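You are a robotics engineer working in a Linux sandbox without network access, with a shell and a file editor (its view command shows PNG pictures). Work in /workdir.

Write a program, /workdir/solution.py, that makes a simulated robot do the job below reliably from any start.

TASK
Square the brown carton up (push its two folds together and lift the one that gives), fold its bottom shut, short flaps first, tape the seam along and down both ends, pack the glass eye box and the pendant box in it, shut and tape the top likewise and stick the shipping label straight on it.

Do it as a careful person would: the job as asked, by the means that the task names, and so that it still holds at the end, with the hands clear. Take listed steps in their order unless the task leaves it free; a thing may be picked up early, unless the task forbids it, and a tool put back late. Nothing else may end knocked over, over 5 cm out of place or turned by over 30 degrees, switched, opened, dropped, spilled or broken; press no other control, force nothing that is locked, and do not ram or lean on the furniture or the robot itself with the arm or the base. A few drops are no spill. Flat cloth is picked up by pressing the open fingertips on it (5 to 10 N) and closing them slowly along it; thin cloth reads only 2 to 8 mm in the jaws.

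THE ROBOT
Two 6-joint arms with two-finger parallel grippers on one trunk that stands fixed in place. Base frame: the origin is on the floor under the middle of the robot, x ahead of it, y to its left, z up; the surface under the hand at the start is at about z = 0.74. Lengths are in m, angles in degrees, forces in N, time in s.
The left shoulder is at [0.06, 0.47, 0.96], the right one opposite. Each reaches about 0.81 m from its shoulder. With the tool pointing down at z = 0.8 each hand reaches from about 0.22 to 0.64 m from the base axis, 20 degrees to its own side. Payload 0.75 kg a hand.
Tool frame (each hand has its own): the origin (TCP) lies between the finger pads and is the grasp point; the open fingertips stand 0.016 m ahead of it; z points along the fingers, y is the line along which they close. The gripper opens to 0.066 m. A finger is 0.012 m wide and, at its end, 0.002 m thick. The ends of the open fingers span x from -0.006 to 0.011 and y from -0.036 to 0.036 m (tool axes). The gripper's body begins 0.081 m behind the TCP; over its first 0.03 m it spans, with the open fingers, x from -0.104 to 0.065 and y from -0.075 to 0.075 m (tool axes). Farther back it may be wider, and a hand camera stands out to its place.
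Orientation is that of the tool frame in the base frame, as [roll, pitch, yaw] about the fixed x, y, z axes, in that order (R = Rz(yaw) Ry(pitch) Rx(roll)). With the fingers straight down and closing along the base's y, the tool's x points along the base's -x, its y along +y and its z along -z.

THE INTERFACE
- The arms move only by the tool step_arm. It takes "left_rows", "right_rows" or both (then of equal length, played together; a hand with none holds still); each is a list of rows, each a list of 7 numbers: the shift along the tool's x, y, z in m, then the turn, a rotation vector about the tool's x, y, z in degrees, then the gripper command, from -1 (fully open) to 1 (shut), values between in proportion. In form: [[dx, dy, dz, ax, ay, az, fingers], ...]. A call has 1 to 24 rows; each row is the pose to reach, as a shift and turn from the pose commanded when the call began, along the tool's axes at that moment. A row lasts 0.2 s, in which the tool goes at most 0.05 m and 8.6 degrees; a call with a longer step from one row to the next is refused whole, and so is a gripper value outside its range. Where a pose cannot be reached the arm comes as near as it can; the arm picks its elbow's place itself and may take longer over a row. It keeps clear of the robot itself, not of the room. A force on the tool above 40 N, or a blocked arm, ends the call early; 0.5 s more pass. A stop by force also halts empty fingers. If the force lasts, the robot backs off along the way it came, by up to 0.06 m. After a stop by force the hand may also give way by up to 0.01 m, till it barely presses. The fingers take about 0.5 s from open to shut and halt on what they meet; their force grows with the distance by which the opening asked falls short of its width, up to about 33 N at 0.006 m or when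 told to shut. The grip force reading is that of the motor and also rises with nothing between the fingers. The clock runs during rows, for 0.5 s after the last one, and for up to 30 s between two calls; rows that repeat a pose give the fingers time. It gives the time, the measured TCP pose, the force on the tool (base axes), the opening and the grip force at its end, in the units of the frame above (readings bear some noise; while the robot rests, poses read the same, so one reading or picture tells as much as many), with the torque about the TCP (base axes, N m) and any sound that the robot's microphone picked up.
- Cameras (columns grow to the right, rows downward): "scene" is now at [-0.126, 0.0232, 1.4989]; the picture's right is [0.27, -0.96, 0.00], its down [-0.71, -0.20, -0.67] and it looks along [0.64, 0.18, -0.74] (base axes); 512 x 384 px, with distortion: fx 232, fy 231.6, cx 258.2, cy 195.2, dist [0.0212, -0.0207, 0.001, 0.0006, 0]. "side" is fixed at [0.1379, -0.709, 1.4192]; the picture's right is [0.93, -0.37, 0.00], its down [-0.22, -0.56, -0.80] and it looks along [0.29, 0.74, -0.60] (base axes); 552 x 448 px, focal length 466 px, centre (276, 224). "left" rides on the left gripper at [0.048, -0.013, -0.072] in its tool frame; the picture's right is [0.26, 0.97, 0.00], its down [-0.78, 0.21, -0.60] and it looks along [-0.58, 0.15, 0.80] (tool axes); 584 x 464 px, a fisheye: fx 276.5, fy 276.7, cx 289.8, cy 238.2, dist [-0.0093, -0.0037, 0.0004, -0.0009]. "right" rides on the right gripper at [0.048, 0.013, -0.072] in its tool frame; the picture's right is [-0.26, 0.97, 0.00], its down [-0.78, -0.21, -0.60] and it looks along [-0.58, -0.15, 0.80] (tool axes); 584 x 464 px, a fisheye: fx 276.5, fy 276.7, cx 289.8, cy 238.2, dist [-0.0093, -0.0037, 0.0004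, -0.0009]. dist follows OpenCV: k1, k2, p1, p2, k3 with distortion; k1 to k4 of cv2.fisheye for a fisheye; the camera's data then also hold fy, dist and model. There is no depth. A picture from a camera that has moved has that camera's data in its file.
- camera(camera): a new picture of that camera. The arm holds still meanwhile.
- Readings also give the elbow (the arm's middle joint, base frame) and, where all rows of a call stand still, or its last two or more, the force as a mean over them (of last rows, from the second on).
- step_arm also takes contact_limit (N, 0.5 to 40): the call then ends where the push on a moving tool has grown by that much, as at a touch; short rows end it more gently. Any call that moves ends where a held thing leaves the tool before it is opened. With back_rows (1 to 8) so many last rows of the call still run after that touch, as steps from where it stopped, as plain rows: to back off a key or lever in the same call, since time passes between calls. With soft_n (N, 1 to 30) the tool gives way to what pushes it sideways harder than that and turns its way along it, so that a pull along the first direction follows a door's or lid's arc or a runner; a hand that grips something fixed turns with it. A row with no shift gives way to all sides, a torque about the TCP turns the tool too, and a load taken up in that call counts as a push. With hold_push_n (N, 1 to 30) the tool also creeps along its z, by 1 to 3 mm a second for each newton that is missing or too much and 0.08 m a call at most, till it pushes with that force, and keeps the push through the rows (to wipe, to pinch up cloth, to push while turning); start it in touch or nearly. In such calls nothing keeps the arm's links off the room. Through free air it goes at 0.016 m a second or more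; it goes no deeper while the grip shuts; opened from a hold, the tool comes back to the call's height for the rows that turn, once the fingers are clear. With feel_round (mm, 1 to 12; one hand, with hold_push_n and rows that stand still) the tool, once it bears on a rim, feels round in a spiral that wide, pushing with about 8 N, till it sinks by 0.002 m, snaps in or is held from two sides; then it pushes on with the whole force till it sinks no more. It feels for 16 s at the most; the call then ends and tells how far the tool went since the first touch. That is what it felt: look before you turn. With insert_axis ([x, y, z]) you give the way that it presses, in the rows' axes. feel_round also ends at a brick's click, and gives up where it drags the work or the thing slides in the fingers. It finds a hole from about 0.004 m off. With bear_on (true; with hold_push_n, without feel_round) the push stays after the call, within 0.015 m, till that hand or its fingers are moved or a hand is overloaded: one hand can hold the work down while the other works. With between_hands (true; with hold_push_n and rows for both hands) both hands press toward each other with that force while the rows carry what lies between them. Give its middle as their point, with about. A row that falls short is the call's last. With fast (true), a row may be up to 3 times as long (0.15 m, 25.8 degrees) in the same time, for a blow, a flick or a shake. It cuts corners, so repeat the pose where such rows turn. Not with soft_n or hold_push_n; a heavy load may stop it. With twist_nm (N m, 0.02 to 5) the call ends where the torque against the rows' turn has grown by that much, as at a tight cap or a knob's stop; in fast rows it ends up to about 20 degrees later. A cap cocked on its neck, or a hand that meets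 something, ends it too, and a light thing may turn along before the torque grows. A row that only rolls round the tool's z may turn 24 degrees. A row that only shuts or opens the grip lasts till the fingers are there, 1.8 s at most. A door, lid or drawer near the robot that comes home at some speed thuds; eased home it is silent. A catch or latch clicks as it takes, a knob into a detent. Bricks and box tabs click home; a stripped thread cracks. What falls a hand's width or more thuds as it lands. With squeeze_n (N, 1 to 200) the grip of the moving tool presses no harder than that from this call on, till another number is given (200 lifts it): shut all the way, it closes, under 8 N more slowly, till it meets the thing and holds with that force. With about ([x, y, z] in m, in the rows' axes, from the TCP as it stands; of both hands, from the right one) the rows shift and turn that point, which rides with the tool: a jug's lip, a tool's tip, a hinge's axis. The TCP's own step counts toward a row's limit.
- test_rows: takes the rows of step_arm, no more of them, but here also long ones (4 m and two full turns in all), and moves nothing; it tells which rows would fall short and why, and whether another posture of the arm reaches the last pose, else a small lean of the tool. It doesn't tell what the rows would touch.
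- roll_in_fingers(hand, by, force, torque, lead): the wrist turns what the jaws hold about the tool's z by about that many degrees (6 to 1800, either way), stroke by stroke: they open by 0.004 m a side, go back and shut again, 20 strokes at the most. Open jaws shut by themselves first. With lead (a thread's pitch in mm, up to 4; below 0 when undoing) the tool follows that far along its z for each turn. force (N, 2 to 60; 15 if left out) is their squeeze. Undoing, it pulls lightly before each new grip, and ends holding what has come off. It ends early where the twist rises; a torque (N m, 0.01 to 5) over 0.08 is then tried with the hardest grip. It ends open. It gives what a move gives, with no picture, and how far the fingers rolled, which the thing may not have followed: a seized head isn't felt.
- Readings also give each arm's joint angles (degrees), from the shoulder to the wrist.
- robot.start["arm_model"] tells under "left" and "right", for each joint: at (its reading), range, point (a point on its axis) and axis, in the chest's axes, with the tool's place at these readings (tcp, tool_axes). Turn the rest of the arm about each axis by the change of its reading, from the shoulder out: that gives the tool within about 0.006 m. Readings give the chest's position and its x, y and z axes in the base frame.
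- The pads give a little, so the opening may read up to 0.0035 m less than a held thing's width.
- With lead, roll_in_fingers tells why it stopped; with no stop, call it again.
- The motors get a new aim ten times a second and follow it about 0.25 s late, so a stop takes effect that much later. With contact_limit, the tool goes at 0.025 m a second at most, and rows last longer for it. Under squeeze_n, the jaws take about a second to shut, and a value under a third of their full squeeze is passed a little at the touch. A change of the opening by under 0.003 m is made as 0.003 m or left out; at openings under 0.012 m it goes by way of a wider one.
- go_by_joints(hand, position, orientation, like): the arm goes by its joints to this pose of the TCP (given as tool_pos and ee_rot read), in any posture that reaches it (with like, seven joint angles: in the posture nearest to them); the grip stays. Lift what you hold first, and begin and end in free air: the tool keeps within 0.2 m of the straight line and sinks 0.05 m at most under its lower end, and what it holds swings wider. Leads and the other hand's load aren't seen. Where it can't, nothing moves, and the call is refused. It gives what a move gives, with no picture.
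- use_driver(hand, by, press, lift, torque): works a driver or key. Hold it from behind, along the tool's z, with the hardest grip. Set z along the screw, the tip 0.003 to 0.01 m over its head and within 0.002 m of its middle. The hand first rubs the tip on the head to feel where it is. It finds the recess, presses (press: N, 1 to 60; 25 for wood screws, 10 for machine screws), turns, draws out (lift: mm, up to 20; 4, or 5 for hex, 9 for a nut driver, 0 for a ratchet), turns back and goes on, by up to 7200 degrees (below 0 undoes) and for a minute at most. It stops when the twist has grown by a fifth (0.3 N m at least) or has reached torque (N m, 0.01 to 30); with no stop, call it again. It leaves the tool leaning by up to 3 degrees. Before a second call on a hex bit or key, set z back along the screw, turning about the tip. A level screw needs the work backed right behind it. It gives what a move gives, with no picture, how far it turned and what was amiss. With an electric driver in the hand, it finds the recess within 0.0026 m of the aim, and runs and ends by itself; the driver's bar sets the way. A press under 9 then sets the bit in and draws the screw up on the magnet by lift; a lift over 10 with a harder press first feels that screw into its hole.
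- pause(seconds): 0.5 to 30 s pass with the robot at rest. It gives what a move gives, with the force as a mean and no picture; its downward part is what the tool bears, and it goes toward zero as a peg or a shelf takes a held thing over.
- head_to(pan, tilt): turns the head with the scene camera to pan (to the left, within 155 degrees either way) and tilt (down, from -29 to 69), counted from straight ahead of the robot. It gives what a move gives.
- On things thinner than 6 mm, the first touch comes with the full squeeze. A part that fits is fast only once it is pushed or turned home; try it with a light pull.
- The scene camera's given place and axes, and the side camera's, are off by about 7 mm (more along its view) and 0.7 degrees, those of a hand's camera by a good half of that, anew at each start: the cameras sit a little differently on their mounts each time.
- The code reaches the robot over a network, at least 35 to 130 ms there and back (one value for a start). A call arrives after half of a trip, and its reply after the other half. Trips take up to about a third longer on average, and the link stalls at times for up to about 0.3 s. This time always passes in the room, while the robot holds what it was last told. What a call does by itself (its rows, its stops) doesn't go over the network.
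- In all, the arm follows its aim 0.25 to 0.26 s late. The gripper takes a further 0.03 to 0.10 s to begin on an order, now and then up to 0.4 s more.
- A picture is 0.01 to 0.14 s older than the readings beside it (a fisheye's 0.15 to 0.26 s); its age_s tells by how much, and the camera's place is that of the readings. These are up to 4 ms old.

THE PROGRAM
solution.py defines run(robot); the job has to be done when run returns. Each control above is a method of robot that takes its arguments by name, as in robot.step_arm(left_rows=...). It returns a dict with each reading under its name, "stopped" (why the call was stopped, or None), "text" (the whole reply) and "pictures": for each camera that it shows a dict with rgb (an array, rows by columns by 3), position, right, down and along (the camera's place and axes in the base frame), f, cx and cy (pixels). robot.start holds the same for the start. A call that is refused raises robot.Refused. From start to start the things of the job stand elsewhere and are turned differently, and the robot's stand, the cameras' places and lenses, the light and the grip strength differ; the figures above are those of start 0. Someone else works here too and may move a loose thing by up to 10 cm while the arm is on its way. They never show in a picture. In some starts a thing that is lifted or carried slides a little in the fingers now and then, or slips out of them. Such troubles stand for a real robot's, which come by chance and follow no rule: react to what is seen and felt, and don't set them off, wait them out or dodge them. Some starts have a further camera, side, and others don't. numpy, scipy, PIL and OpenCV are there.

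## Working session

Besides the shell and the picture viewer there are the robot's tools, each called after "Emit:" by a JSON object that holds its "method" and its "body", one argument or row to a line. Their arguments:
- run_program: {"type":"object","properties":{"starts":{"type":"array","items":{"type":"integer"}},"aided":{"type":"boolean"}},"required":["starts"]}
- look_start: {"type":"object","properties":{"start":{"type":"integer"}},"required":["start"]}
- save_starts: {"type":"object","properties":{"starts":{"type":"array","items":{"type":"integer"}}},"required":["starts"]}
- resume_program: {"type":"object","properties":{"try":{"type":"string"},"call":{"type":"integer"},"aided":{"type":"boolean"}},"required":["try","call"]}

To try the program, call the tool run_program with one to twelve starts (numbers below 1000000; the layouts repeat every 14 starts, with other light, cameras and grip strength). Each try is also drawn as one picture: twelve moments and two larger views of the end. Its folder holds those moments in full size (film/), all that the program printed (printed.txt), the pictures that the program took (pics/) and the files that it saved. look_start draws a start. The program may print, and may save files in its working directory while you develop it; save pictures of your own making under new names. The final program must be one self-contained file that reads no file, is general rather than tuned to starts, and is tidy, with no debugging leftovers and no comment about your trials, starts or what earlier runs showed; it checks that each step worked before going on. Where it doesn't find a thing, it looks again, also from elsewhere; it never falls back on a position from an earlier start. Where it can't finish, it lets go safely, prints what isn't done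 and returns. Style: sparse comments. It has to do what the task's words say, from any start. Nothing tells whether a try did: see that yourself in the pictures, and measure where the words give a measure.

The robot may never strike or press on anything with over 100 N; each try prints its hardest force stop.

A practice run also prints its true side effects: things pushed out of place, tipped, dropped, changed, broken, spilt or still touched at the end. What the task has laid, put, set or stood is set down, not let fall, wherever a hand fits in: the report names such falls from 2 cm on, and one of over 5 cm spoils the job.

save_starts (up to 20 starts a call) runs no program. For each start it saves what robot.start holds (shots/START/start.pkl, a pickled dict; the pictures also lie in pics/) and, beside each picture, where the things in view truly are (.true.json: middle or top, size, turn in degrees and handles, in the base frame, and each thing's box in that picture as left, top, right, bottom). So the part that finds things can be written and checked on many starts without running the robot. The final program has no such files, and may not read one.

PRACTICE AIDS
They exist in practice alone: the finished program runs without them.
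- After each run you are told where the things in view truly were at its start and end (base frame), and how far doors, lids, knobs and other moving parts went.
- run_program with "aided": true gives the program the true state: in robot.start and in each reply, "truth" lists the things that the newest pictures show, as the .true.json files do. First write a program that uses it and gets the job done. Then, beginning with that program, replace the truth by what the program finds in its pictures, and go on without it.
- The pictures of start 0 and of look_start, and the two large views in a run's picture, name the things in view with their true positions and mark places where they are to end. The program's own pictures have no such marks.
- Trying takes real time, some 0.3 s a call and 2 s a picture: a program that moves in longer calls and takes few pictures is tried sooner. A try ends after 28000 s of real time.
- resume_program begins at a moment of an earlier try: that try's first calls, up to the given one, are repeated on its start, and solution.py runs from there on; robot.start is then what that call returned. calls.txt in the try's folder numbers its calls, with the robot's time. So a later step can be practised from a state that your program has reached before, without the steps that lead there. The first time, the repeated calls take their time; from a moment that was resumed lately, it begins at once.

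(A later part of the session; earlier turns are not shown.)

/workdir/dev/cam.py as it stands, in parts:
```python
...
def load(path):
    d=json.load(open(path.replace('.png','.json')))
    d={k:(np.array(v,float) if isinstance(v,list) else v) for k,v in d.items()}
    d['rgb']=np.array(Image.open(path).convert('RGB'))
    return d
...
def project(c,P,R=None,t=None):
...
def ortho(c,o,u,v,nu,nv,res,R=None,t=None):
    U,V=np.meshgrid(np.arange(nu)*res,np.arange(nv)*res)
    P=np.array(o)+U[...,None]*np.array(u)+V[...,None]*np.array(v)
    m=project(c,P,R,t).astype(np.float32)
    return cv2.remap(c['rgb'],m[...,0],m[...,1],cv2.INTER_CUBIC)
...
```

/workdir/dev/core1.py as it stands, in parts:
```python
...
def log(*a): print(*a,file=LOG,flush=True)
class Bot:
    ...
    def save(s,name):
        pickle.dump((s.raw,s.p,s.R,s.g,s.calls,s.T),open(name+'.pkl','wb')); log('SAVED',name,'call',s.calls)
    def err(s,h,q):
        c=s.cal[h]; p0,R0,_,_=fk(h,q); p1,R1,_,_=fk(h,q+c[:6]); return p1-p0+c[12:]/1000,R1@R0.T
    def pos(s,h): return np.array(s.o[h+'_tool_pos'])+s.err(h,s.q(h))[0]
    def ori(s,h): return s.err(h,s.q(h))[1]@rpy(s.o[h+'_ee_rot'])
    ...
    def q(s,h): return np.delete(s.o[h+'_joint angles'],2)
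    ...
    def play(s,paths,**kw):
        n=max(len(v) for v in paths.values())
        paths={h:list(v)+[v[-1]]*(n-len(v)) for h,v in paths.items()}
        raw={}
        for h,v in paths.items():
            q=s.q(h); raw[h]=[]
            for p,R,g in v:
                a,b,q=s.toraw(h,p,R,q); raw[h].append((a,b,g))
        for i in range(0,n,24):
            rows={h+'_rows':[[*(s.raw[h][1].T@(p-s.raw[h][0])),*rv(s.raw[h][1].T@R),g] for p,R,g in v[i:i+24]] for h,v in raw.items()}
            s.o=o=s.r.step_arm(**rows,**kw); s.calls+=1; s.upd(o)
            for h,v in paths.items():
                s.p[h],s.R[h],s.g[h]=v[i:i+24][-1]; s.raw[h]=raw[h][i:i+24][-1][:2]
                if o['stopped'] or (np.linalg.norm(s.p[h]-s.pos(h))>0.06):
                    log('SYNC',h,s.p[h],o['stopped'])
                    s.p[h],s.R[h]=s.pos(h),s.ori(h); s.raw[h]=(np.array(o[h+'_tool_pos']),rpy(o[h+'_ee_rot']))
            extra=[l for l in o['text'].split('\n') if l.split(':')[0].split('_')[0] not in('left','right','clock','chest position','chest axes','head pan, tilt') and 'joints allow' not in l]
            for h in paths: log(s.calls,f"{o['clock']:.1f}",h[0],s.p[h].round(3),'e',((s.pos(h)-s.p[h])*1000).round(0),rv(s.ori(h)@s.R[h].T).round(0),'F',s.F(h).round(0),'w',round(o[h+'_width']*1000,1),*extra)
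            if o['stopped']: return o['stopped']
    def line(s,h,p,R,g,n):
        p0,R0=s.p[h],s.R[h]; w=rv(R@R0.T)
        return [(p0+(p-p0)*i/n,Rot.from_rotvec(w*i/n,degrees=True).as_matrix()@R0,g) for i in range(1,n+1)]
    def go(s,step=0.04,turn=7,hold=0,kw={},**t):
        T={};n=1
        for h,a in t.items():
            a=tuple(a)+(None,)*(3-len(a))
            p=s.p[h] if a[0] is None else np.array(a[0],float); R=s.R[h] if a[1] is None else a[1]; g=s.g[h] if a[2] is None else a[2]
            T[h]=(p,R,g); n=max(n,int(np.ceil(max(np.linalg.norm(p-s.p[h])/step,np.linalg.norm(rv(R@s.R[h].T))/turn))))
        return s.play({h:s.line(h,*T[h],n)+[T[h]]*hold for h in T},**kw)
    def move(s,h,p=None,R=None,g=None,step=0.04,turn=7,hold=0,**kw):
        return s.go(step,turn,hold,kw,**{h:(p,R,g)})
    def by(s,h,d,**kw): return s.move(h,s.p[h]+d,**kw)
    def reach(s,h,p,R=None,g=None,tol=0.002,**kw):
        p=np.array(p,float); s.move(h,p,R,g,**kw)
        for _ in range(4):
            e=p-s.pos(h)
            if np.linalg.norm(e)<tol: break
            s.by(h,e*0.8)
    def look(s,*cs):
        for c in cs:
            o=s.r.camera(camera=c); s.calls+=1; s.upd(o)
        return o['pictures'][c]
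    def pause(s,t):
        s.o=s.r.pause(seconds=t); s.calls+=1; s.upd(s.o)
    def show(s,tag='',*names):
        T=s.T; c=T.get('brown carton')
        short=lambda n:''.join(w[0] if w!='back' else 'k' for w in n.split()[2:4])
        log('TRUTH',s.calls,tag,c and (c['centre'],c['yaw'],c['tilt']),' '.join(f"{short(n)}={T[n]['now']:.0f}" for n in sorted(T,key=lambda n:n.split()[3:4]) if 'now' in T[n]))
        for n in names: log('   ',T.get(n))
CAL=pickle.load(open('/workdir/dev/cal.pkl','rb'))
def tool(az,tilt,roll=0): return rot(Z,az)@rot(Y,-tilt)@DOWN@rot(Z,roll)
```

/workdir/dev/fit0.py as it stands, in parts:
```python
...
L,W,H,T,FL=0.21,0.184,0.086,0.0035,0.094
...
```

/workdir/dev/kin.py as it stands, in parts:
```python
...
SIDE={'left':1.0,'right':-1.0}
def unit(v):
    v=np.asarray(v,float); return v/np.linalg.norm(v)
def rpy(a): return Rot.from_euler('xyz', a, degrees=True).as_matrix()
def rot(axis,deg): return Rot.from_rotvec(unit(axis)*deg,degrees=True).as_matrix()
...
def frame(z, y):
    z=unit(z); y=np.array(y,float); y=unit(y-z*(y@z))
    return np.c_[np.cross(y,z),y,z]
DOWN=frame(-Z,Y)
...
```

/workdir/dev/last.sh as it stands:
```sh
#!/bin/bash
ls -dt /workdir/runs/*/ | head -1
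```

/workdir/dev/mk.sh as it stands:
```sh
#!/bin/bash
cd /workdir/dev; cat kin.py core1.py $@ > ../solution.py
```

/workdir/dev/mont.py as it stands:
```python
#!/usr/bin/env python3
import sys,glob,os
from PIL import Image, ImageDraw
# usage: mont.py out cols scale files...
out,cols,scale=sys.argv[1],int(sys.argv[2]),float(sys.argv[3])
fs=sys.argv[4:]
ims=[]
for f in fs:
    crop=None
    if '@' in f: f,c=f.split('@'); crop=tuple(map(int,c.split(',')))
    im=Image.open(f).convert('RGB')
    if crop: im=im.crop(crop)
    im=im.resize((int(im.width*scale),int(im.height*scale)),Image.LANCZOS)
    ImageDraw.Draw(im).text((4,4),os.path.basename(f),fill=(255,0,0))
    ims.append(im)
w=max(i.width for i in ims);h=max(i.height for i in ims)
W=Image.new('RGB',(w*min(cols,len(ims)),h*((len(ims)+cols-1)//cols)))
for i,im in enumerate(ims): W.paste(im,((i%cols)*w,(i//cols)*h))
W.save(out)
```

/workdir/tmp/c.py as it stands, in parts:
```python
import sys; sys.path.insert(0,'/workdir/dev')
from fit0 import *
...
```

View /workdir/tmp/m.png

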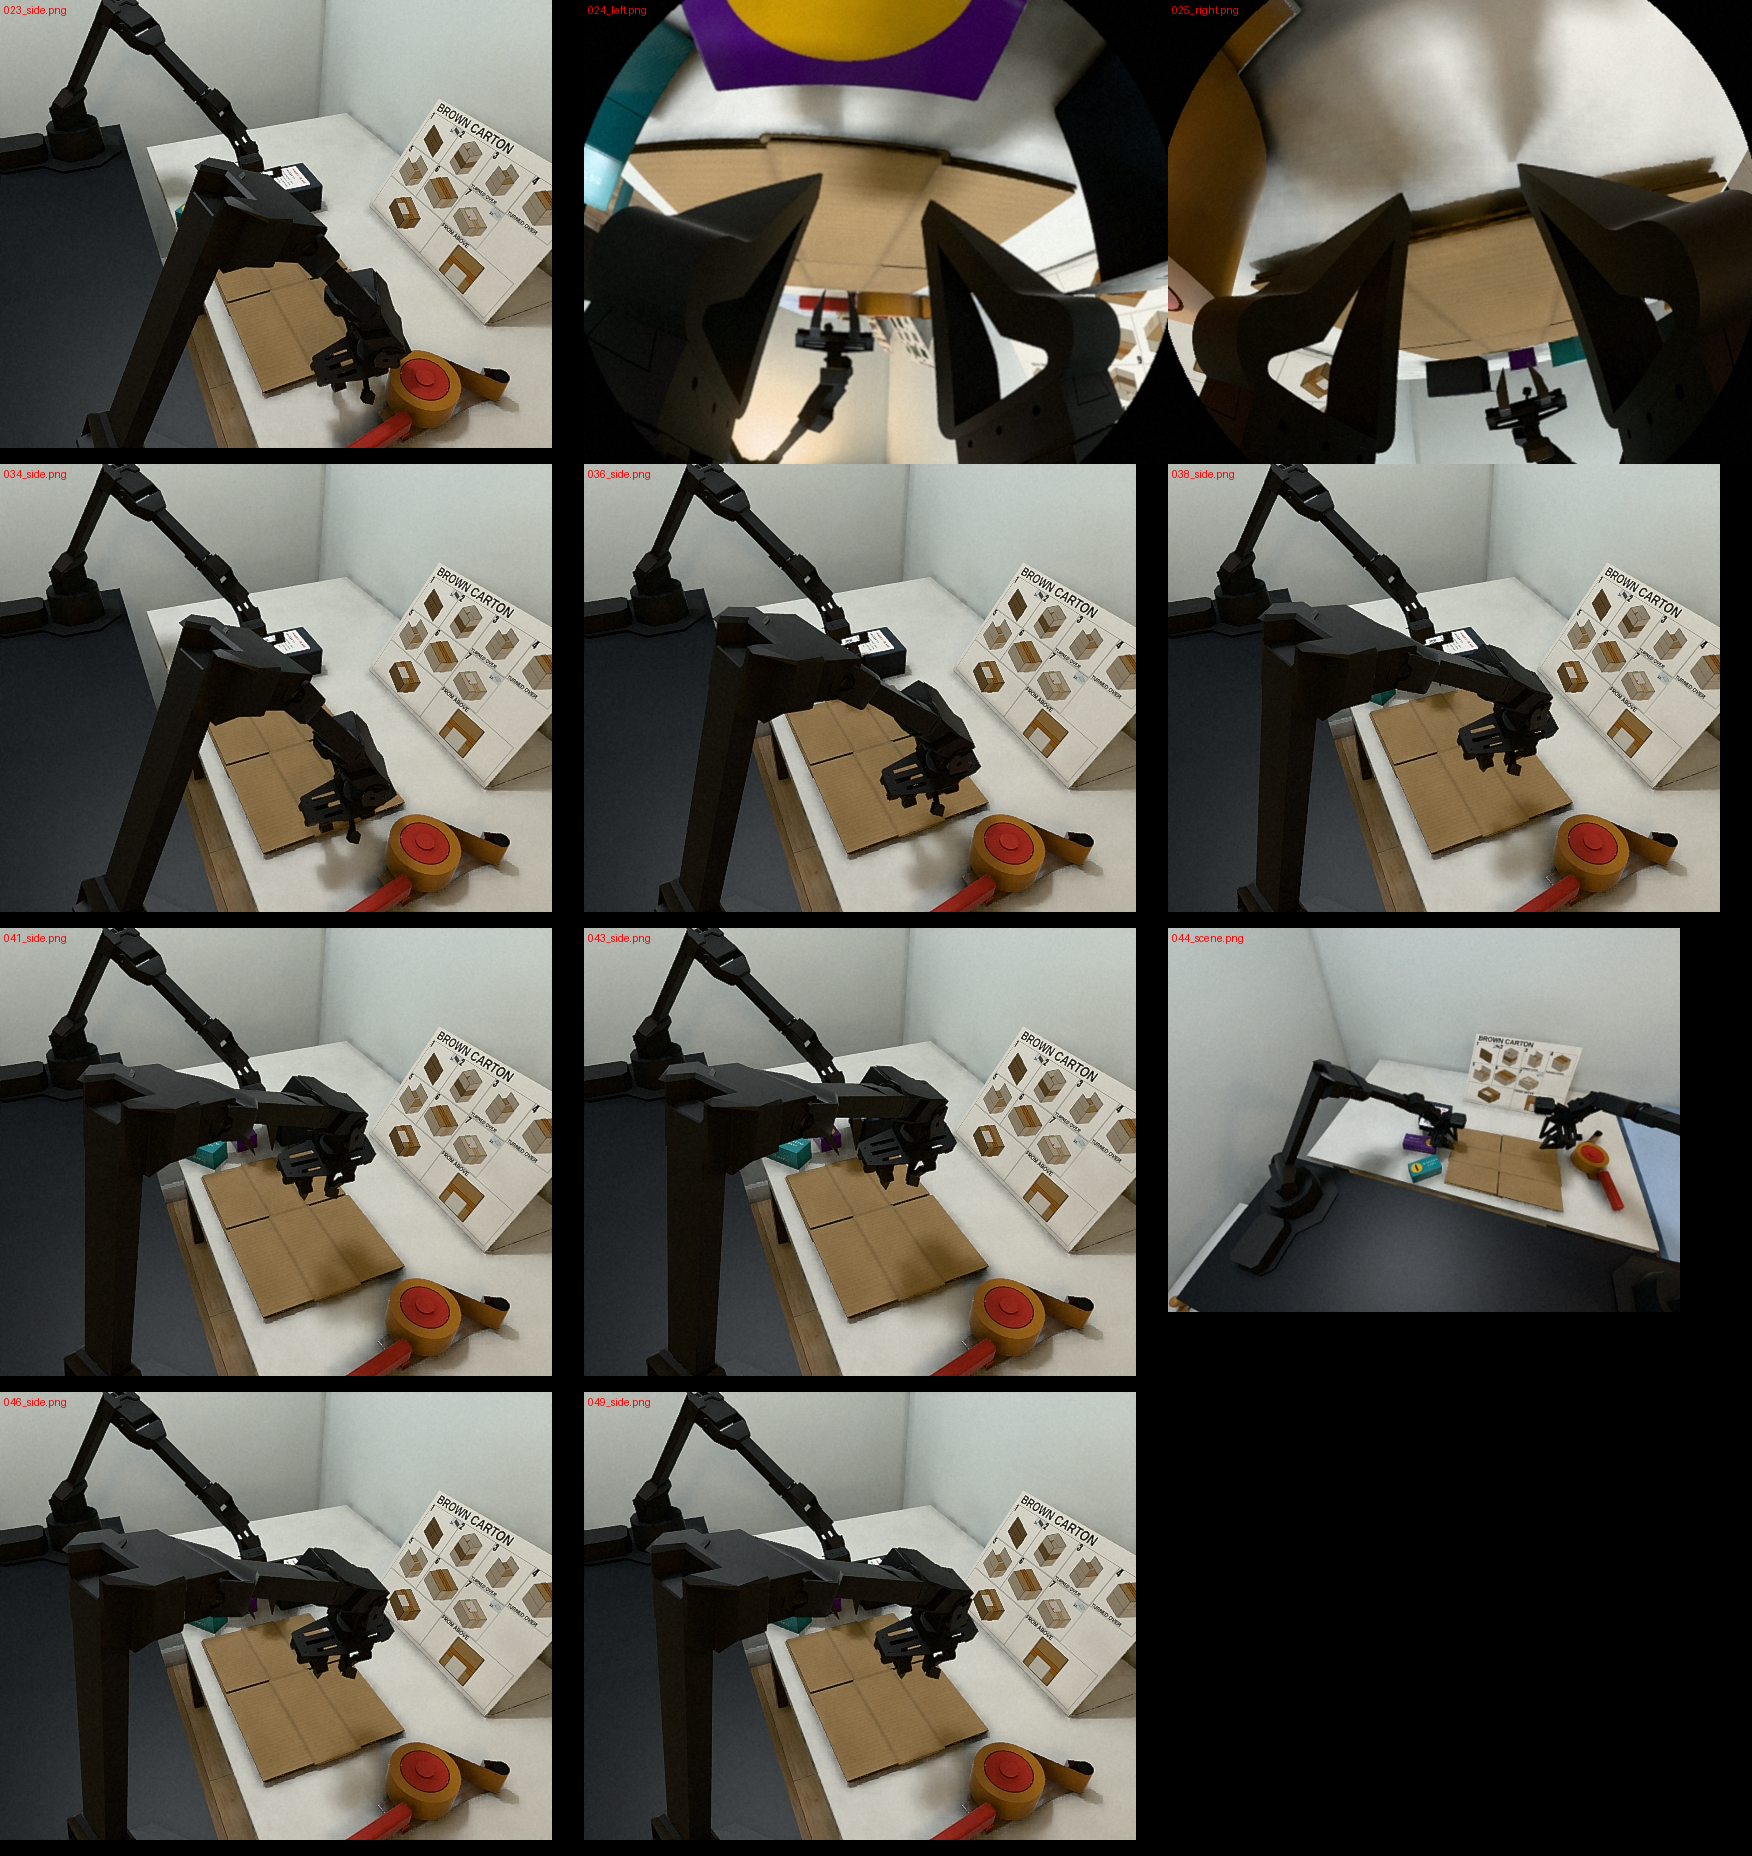

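```bash
cd /workdir; cat >> dev/core1.py <<'EOF'
def calpic(b,h,c):
    dp,dR=b.err(h,b.q(h)); p=np.array(b.o[h+'_tool_pos']); R=rpy(b.o[h+'_ee_rot']); m=b.cal[h]
    c=dict(c); Q=dR@R@Rot.from_rotvec(m[6:9],degrees=True).as_matrix()@R.T
    c['position']=p+dp+dR@(c['position']-p+R@m[9:12]/1000)
    for k in('right','down','along'): c[k]=Q@c[k]
    return c
def camto(h,cam,target,up):
    z=unit(np.array(target)-cam); A=frame(z,-np.array(up,float))
    s=SIDE[h]; M=np.array([[0.26*s,0.97,0],[-0.78,0.21*s,-0.6],[-0.58,0.15*s,0.8]]).T
    u,_,v=np.linalg.svd(M); R=A@(u@v).T
    return cam-R@[0.048,-0.013*s,-0.072],R
EOF
sed -i "s/'joints allow' not in l\]/'joints allow' not in l and 'stops so far' not in l and not l.startswith('stopped in')]/" dev/core1.py
cat > dev/e3.py <<'EOF'
def run(robot):
    b=Bot(robot,CAL[0]); data=[]
    b.go(left=([0.3,0.25,1.05],DOWN),right=([0.42,-0.12,0.95],DOWN,-1))
    RL=tool(-70,60); al=RL@[-0.58,0.15,0.8]; log(al)
    tgt=np.array([0.42,-0.12,1.03]); cam=tgt-unit(al)*0.30-[0,0,-0.04]
    b.move('left',cam-RL@[0.048,-0.013,-0.072],RL,1)
    b.move('left',None,None,-1,hold=2)
    for g in (-1,1):
      for roll in (-170,-135,-100,-70,-45,-20,10,45,80,110)[::-g] if g<0 else (110,70,25,-20,-65):
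        b.move('right',None,tool(0,0,roll),g,hold=2)
        c=b.look('left'); data.append((g,calpic(b,'left',c),b.pos('right'),b.ori('right')))
    pickle.dump(data,open('hull.pkl','wb'))
EOF
dev/mk.sh e3.py
```

```text
(no output)
```

Emit:
{"method": "run_program", "body": {
  "starts": [0]
}}

```text
start 0: the program ran to its end; ended at 45 s after 34 calls; force stops 0; side effects: none; picture: runs/005_start0/film.png
truly, at the start (base frame, m): brown carton middle [0.412, -0.028, 0.742], turned -90.0 degrees; glass eye box middle [0.297, 0.156, 0.765], turned -52.0 degrees; brown carton inside top [0.375, -0.028, 0.836], turned -90.0 degrees; pendant box middle [0.402, 0.206, 0.76], turned 94.0 degrees; shipping label middle [0.51, 0.18, 0.815], turned -90.0 degrees; brown carton left bottom flap middle [0.326, -0.015, 0.749], turned to 0.0 degrees (shut 90.0, open 0.0); brown carton front bottom flap middle [0.322, -0.028, 0.742], turned to 0.0 degrees (shut 90.0, open 0.0); brown carton left wall middle [0.412, -0.015, 0.749], turned to 2.0 degrees (shut 90.0, open 0.0); brown carton back bottom flap middle [0.322, -0.212, 0.752], turned to 0.0 degrees (shut 90.0, open 0.0); brown carton back wall middle [0.412, -0.212, 0.752], turned to 178.0 degrees (shut 90.0, open 0.0); brown carton right bottom flap middle [0.326, -0.225, 0.745], turned to -0.0 degrees (shut 90.0, open 0.0); brown carton left top flap middle [0.498, -0.015, 0.749], turned to 0.0 degrees (shut 90.0, open 0.0); brown carton front top flap middle [0.502, -0.028, 0.742], turned to 0.0 degrees (shut 90.0, open 0.0); brown carton right wall middle [0.412, -0.225, 0.745], turned to 2.0 degrees (shut 90.0, open 0.0); brown carton back top flap middle [0.502, -0.212, 0.752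], turned to 0.0 degrees (shut 90.0, open 0.0); brown carton right top flap middle [0.498, -0.225, 0.745], turned to -0.0 degrees (shut 90.0, open 0.0)
truly, at the end (base frame, m): glass eye box middle [0.297, 0.156, 0.765], turned -52.0 degrees; brown carton inside top [0.375, -0.028, 0.836], turned -90.0 degrees; pendant box middle [0.402, 0.206, 0.76], turned 94.0 degrees; shipping label middle [0.51, 0.18, 0.815], turned -90.0 degrees; brown carton back wall middle [0.412, -0.212, 0.752], turned to 178.0 degrees (shut 90.0, open 0.0); brown carton left wall middle [0.412, -0.015, 0.749], turned to 2.0 degrees (shut 90.0, open 0.0); brown carton right wall middle [0.412, -0.225, 0.745], turned to 2.0 degrees (shut 90.0, open 0.0); brown carton back top flap middle [0.502, -0.212, 0.752], turned to 0.0 degrees (shut 90.0, open 0.0); brown carton left top flap middle [0.498, -0.015, 0.749], turned to 0.0 degrees (shut 90.0, open 0.0); brown carton back bottom flap middle [0.322, -0.212, 0.752], turned to 0.0 degrees (shut 90.0, open 0.0); brown carton front top flap middle [0.502, -0.028, 0.742], turned to 0.0 degrees (shut 90.0, open 0.0); brown carton right top flap middle [0.498, -0.225, 0.745], turned to -0.0 degrees (shut 90.0, open 0.0); brown carton left bottom flap middle [0.326, -0.015, 0.749], turned to 0.0 degrees (shut 90.0, open 0.0); brown carton front bottom flap middle [0.322, -0.028, 0.742], turned to 0.0 degrees (shut 90.0, open 0.0); brown carton right bottom flap middle [0.326, -0.225, 0.745], turned to -0.0 degrees (shut 90.0, open 0.0); red tape gun middle [0.474, -0.426, 0.769], turned 10.0 degrees
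truly, parts that move: brown carton left bottom flap turns from 90 (shut) to 0 (open) degrees: 0 at the start, 0 to 0 on the way, 0 at the end; brown carton front bottom flap turns from 90 (shut) to 0 (open) degrees: 0 at the start, 0 to 0 on the way, 0 at the end; brown carton left wall turns from 90 (shut) to 0 (open) degrees: 2 at the start, 2 to 2 on the way, 2 at the end; brown carton back bottom flap turns from 90 (shut) to 0 (open) degrees: 0 at the start, 0 to 0 on the way, 0 at the end; brown carton back wall turns from 90 (shut) to 0 (open) degrees: 178 at the start, 178 to 178 on the way, 178 at the end; brown carton right bottom flap turns from 90 (shut) to 0 (open) degrees: -0 at the start, -0 to -0 on the way, -0 at the end; brown carton left top flap turns from 90 (shut) to 0 (open) degrees: 0 at the start, 0 to 0 on the way, 0 at the end; brown carton front top flap turns from 90 (shut) to 0 (open) degrees: 0 at the start, 0 to 0 on the way, 0 at the end
```

```bash
cd /workdir; cd $(dev/last.sh); pwd; head -8 log.txt; cat > /workdir/tmp/a.py <<'EOF'
import sys; sys.path.insert(0,'/workdir/dev')
from cam import *
data=pickle.load(open('hull.pkl','rb'))
ims=[]
for g,c,p,R in data:
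    v=p-c['position']; v-=R[:,2]*(v@R[:,2]); v/=np.linalg.norm(v); u=np.cross(R[:,2],v)
    im=ortho(c,p-0.13*u-0.2*R[:,2],u,R[:,2],260,230,0.001).copy()
    im=(255*(im/255)**0.6).astype(np.uint8)
    cv2.circle(im,(130,200),2,(255,0,0),-1); cv2.putText(im,str((R.T@v).round(1)),(0,12),0,0.4,(255,0,0))
    ims.append(im)
Image.fromarray(np.vstack([np.hstack(ims[i:i+5]) for i in (0,5,10)])).save('/workdir/tmp/m.png')
EOF
python3 /workdir/tmp/a.py
```

```text
/workdir/runs/005_start0
1 1.2 l [0.3  0.25 1.05] e [ 3. -0. -3.] [ 0.  1. -0.] F [ 2. -3.  1.] w 65.9
1 1.2 r [ 0.42 -0.12  0.95] e [-0. -1.  2.] [ 1. -0. -0.] F [-4. -4. -1.] w 65.9
[ 0.4771 -0.8722  0.1023]
2 4.6 l [0.319 0.065 1.045] e [-2. -2.  5.] [-0. -1. -1.] F [-0. -0.  1.] w 0.0
3 6.2 l [0.319 0.065 1.045] e [-2. -1.  3.] [-0. -1. -0.] F [ 0. -0.  2.] w 65.9
4 11.9 r [ 0.42 -0.12  0.95] e [-0. -0.  1.] [ 0.  0. -0.] F [-3. -2. -1.] w 65.9
5 13.2 r [ 0.42 -0.12  0.95] e [0. 0. 0.] [ 0.  0. -0.] F [ 2. -1. -0.] w 65.9
7 15.6 r [ 0.42 -0.12  0.95] e [-0.  0.  1.] [0. 0. 0.] F [-1. -1. -1.] w 65.9
```

View /workdir/tmp/m.png

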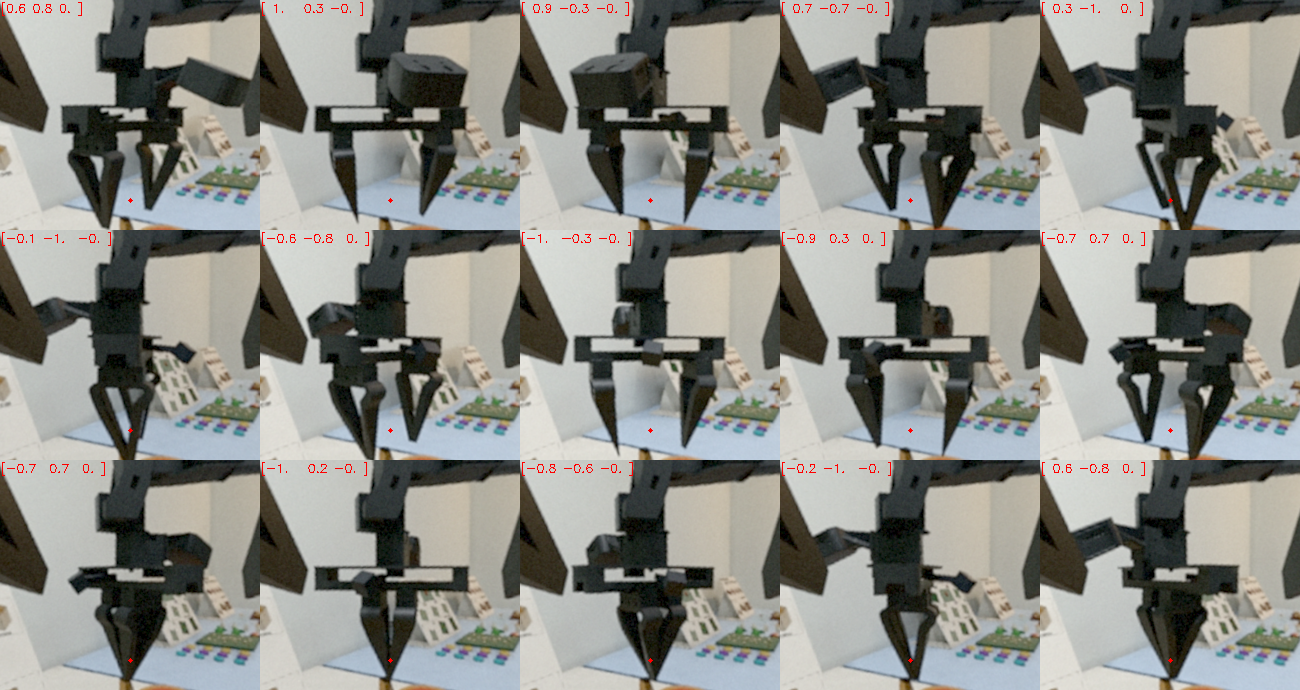

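```bash
cd /workdir/runs/005_start0; cat > /workdir/tmp/a.py <<'EOF'
import sys; sys.path.insert(0,'/workdir/dev')
from cam import *
data=pickle.load(open('hull.pkl','rb'))
xs=np.arange(-0.12,0.08,0.002);ys=np.arange(-0.09,0.09,0.002);zs=np.arange(-0.2,0.03,0.002)
G=np.stack(np.meshgrid(xs,ys,zs,indexing='ij'),-1).reshape(-1,3)
out=[]
for gg in(-1,1):
    keep=np.ones(len(G),bool)
    for g,c,p,R in data:
        if g!=gg: continue
        m=(cv2.GaussianBlur(c['rgb'].mean(2).astype(np.float32),(0,0),0.7)<85).astype(np.uint8); m=cv2.dilate(m,np.ones((3,3)))
        uv=project(c,p+G@R.T).round().astype(int); uv[:,0]=uv[:,0].clip(0,583); uv[:,1]=uv[:,1].clip(0,463)
        keep&=m[uv[:,1],uv[:,0]]>0
    V=keep.reshape(len(xs),len(ys),len(zs))
    for ax,a in((1,xs),(0,ys)):
        im=(255-np.clip(V.sum(ax).T*12+60*V.any(ax).T,0,255)).astype(np.uint8); im=cv2.cvtColor(cv2.resize(im,None,fx=4,fy=4,interpolation=0),cv2.COLOR_GRAY2RGB)
        for v in np.arange(-0.2,0.1,0.02):
            X=int((v-a[0])*2000);Y=int((v-zs[0])*2000); cv2.line(im,(X,0),(X,999),(255,0,0),1); cv2.line(im,(0,Y),(999,Y),(255,0,0),1)
            cv2.putText(im,f'{v*1000:.0f}',(X+1,10),0,0.35,(0,0,255));cv2.putText(im,f'{v*1000:.0f}',(0,Y-1),0,0.35,(0,0,255))
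        out.append(im)
Image.fromarray(np.hstack(out)).save('/workdir/tmp/m.png')
EOF
python3 /workdir/tmp/a.py
```

```text
(no output)
```

View /workdir/tmp/m.png

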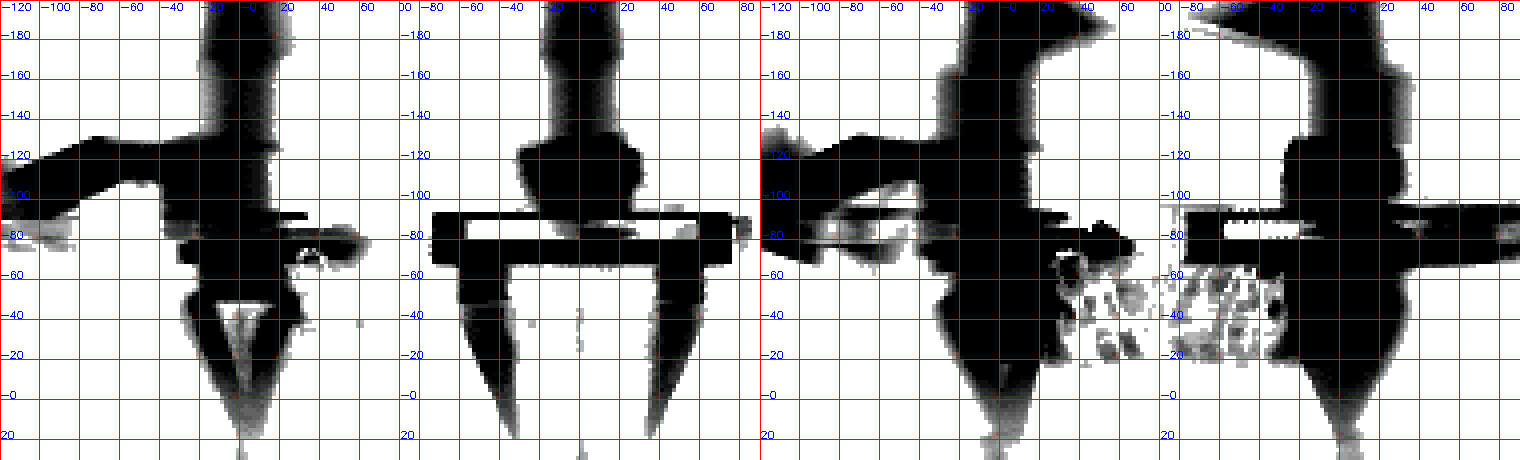

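```bash
cd /workdir
cat >> dev/core1.py <<'EOF'
def tip(p,R): return np.array(p,float)-R@[0.0025,0,0.016]
def tipof(b,h): return b.pos(h)+b.ori(h)@[0.0025,0,0.016]
EOF
cat > dev/e2.py <<'EOF'
def run(robot):
    b=Bot(robot,CAL[1]); b.show()
    c=b.T['brown carton']; a=c['yaw']+90; Q=rot(Z,a); o=np.array([*c['centre'][:2],0.74])
    P=lambda x,y,z:o+Q@[x,y,z]
    RL=Q@tool(-90,45); RR=Q@tool(90,20)
    b.go(left=(tip(P(0,0.105+0.016,0.1),RL),RL,1),right=(tip(P(0,-0.289-0.016,0.1),RR),RR,-0.2))
    for h,y,R in (('left',0.121,RL),('right',-0.305,RR)):
        b.reach(h,tip(P(0,y,0.022),R),tol=0.003)
        b.by(h,[0,0,-0.04],step=0.003,contact_limit=6); log(tipof(b,h))
    b.look('left','right')
    b.save('down')
    b.by('left',Q@[0,-0.014,0],step=0.005)
    b.by('right',Q@[0,0.04,0.001],step=0.003,contact_limit=8); b.look('scene'); b.show(); log(tipof(b,'left'),tipof(b,'right'))
    b.save('touch')
    for k in range(4):
        b.by('right',Q@[0,0.003,0.006],step=0.003); b.look('scene'); b.show()
    for th0 in (8,28,48,68):
        path=[(tip(P(0,-0.105-0.174*np.cos(np.radians(t))+0.006*np.sin(np.radians(t)),0.174*np.sin(np.radians(t))+0.006),RR),RR,-0.2) for t in np.linspace(th0,th0+20,8)]
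        b.play({'right':path}); b.look('side'); b.show(th0)
    b.save('up')
    b.by('right',Q@[0,-0.1,0],step=0.01); b.look('side'); b.show('rel')
    b.pause(3); b.look('side'); b.show('rel')
EOF
dev/mk.sh e2.py
```

```text
(no output)
```

Emit:
{"method": "run_program", "body": {
  "starts": [1],
  "aided": true
}}

```text
start 1: the program ran to its end; ended at 36 s after 32 calls; force stops 0; side effects: none; picture: runs/006_start1/film.png
truly, at the start (base frame, m): brown carton middle [0.39, -0.009, 0.742], turned -88.0 degrees; glass eye box middle [0.313, 0.257, 0.765], turned 107.0 degrees; brown carton inside top [0.352, -0.01, 0.836], turned -88.0 degrees; pendant box middle [0.423, 0.271, 0.76], turned -88.0 degrees; shipping label middle [0.579, 0.175, 0.815], turned -74.0 degrees; brown carton left bottom flap middle [0.303, 0.001, 0.749], turned to 0.0 degrees (shut 90.0, open 0.0); brown carton front bottom flap middle [0.299, -0.012, 0.742], turned to 0.0 degrees (shut 90.0, open 0.0); brown carton left wall middle [0.389, 0.004, 0.749], turned to 2.0 degrees (shut 90.0, open 0.0); brown carton back bottom flap middle [0.306, -0.197, 0.752], turned to 0.0 degrees (shut 90.0, open 0.0); brown carton back wall middle [0.396, -0.193, 0.752], turned to 178.0 degrees (shut 90.0, open 0.0); brown carton left top flap middle [0.475, 0.007, 0.749], turned to 0.0 degrees (shut 90.0, open 0.0); brown carton front top flap middle [0.48, -0.005, 0.742], turned to 0.0 degrees (shut 90.0, open 0.0); brown carton back top flap middle [0.486, -0.19, 0.752], turned to 0.0 degrees (shut 90.0, open 0.0); label feeder middle [0.604, 0.182, 0.777], turned -74.0 degrees
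truly, at the end (base frame, m): brown carton middle [0.39, -0.009, 0.742], turned -88.0 degrees; glass eye box middle [0.313, 0.257, 0.765], turned 107.0 degrees; brown carton inside top [0.352, -0.01, 0.836], turned -88.0 degrees; pendant box middle [0.423, 0.271, 0.76], turned -88.0 degrees; shipping label middle [0.579, 0.175, 0.815], turned -74.0 degrees; brown carton left wall middle [0.389, 0.004, 0.749], turned to 2.0 degrees (shut 90.0, open 0.0); brown carton left bottom flap middle [0.303, 0.001, 0.749], turned to 0.0 degrees (shut 90.0, open 0.0); brown carton left top flap middle [0.475, 0.007, 0.749], turned to 0.0 degrees (shut 90.0, open 0.0); brown carton front bottom flap middle [0.299, -0.012, 0.742], turned to 0.0 degrees (shut 90.0, open 0.0); brown carton front top flap middle [0.48, -0.005, 0.742], turned to 0.0 degrees (shut 90.0, open 0.0); brown carton back wall middle [0.396, -0.193, 0.752], turned to 178.0 degrees (shut 90.0, open 0.0); brown carton back top flap middle [0.486, -0.19, 0.752], turned to 0.0 degrees (shut 90.0, open 0.0); brown carton back bottom flap middle [0.306, -0.197, 0.752], turned to 0.0 degrees (shut 90.0, open 0.0); label feeder middle [0.604, 0.182, 0.777], turned -74.0 degrees; red tape gun middle [0.58, -0.384, 0.769], turned -1.0 degrees; leaflet middle [0.795, -0.019, 0.873], turned -88.0 degrees
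truly, parts that move: brown carton left bottom flap turns from 90 (shut) to 0 (open) degrees: 0 at the start, 0 to 0 on the way, 0 at the end; brown carton front bottom flap turns from 90 (shut) to 0 (open) degrees: 0 at the start, 0 to 0 on the way, 0 at the end; brown carton left wall turns from 90 (shut) to 0 (open) degrees: 2 at the start, 2 to 2 on the way, 2 at the end; brown carton back bottom flap turns from 90 (shut) to 0 (open) degrees: 0 at the start, 0 to 0 on the way, 0 at the end; brown carton back wall turns from 90 (shut) to 0 (open) degrees: 178 at the start, 178 to 178 on the way, 178 at the end; brown carton left top flap turns from 90 (shut) to 0 (open) degrees: 0 at the start, 0 to 0 on the way, 0 at the end; brown carton front top flap turns from 90 (shut) to 0 (open) degrees: 0 at the start, 0 to 0 on the way, 0 at the end; brown carton back top flap turns from 90 (shut) to 0 (open) degrees: 0 at the start, 0 to 0 on the way, 0 at the end
```

```bash
cd /workdir; cd $(dev/last.sh); pwd; cat log.txt; /workdir/dev/mont.py /workdir/tmp/m.png 4 0.7 $(ls pics/*.png | grep -v 000_ | grep -v scene)
```

```text
/workdir/runs/006_start1
TRUTH 0  ([0.39, -0.009, 0.742], -88.0, 0) lb=0 fb=0 kb=0 lt=0 ft=0 kt=0 lw=2 kw=178
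1 3.4 l [0.385 0.121 0.853] e [-2.  0.  2.] [ 0. -0.  0.] F [-4.  2.  1.] w 0.0
1 3.4 r [ 0.401 -0.317  0.856] e [-1.  1.  2.] [ 1.  0. -0.] F [-3. -1.  0.] w 39.9
2 4.4 l [0.385 0.121 0.775] e [-3. -0.  2.] [-0.  0. -0.] F [-2.  2.  2.] w 0.0
3 5.2 l [0.388 0.122 0.773] e [-4. -2.  2.] [-0.  0. -0.] F [-2.  2.  2.] w 0.0
SYNC left [0.388  0.1219 0.7332] stopped in row 9 (left hand): the force on the tool changed by as much as was asked; the commanded pose now lies on the row's line, as far along as the tool got
4 7.7 l [0.386 0.12  0.757] e [0. 0. 0.] [0. 0. 0.] F [-1.  1.  4.] w 0.0
[0.3862 0.1105 0.7435]
5 8.8 r [ 0.401 -0.317  0.778] e [2. 2. 7.] [ 1. -1. -0.] F [ 1. -0.  2.] w 39.9
6 9.6 r [ 0.399 -0.319  0.773] e [1. 4. 7.] [ 1. -0.  0.] F [ 1. -0.  1.] w 39.9
SYNC right [ 0.3989 -0.3189  0.7326] stopped in row 9 (right hand): the force on the tool changed by as much as was asked; the commanded pose now lies on the row's line, as far along as the tool got
7 12.0 r [ 0.399 -0.315  0.758] e [0. 0. 0.] [0. 0. 0.] F [-0.  1.  6.] w 39.9
[ 0.3984 -0.3114  0.7424]
SAVED down call 9
10 13.5 l [0.386 0.106 0.757] e [-1.  1.  3.] [-0. -0. -0.] F [-3.  2.  2.] w 0.0
SYNC right [ 0.3971 -0.2749  0.7592] stopped in row 5 (right hand): the force on the tool changed by as much as was asked; the commanded pose now lies on the row's line, as far along as the tool got
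11 15.1 r [ 0.399 -0.314  0.758] e [0. 0. 0.] [0. 0. 0.] F [-1. -1.  3.] w 39.5
TRUTH 12  ([0.39, -0.009, 0.742], -88.0, 0) lb=0 fb=0 kb=0 rb=-0 lt=0 ft=0 kt=0 rt=-0 lw=2 kw=178 rw=2
[0.3859 0.0973 0.7457] [ 0.3986 -0.311   0.7426]
SAVED touch call 12
13 16.4 r [ 0.399 -0.311  0.764] e [-2. -2. -6.] [-0.  0.  0.] F [ 1.  1. -4.] w 39.9
TRUTH 14  ([0.39, -0.009, 0.742], -88.0, 0) lb=0 fb=0 kb=0 rb=-0 lt=0 ft=0 kt=0 rt=-0 lw=2 kw=178 rw=2
15 17.7 r [ 0.399 -0.308  0.77 ] e [-3. -2. -7.] [-1.  0.  0.] F [ 1.  0. -3.] w 39.9
TRUTH 16  ([0.39, -0.009, 0.742], -88.0, 0) lb=0 fb=0 kb=0 rb=-0 lt=0 ft=0 kt=0 rt=-0 lw=2 kw=178 rw=2
17 19.0 r [ 0.398 -0.305  0.776] e [-3. -2. -8.] [-1.  1.  0.] F [ 0.  0. -3.] w 39.9
TRUTH 18  ([0.39, -0.009, 0.742], -88.0, 0) lb=0 fb=0 kb=0 rb=-0 lt=0 ft=0 kt=0 rt=-0 lw=2 kw=178 rw=2
19 20.3 r [ 0.398 -0.302  0.782] e [-4. -3. -8.] [-1.  1.  0.] F [-1.  1. -2.] w 39.9
TRUTH 20  ([0.39, -0.009, 0.742], -88.0, 0) lb=0 fb=0 kb=0 rb=-0 lt=0 ft=0 kt=0 rt=-0 lw=2 kw=178 rw=2
21 22.6 r [ 0.399 -0.268  0.844] e [-5. -3. -9.] [-1.  1.  0.] F [ 0. -0. -3.] w 39.9
TRUTH 22 8 ([0.39, -0.009, 0.742], -88.0, 0) lb=0 fb=0 kb=0 rb=-0 lt=0 ft=0 kt=0 rt=-0 lw=2 kw=178 rw=2
23 24.9 r [ 0.398 -0.229  0.891] e [ -4.  -2. -11.] [-1.  1.  0.] F [ 0.  1. -3.] w 39.9
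TRUTH 24 28 ([0.39, -0.009, 0.742], -88.0, 0) lb=0 fb=0 kb=0 rb=-0 lt=0 ft=0 kt=0 rt=-0 lw=2 kw=178 rw=2
25 27.2 r [ 0.396 -0.177  0.923] e [-4. -2. -2.] [-1. -0.  0.] F [-2. -3. -0.] w 39.9
TRUTH 26 48 ([0.39, -0.009, 0.742], -88.0, 0) lb=0 fb=0 kb=0 rb=-0 lt=0 ft=0 kt=0 rt=-0 lw=2 kw=178 rw=2
27 29.5 r [ 0.394 -0.117  0.936] e [-4. -3. -3.] [-0. -0.  0.] F [-4. -3. -1.] w 39.9
TRUTH 28 68 ([0.39, -0.009, 0.742], -88.0, 0) lb=0 fb=0 kb=0 rb=-0 lt=0 ft=0 kt=0 rt=-0 lw=2 kw=178 rw=2
SAVED up call 28
29 32.2 r [ 0.397 -0.217  0.936] e [-2.  1. -8.] [-1.  0.  1.] F [ 5.  2. -2.] w 39.9
TRUTH 30 rel ([0.39, -0.009, 0.742], -88.0, 0) lb=0 fb=0 kb=0 rb=-0 lt=0 ft=0 kt=0 rt=-0 lw=2 kw=178 rw=2
TRUTH 32 rel ([0.39, -0.009, 0.742], -88.0, 0) lb=0 fb=0 kb=0 rb=-0 lt=0 ft=0 kt=0 rt=-0 lw=2 kw=178 rw=2
```

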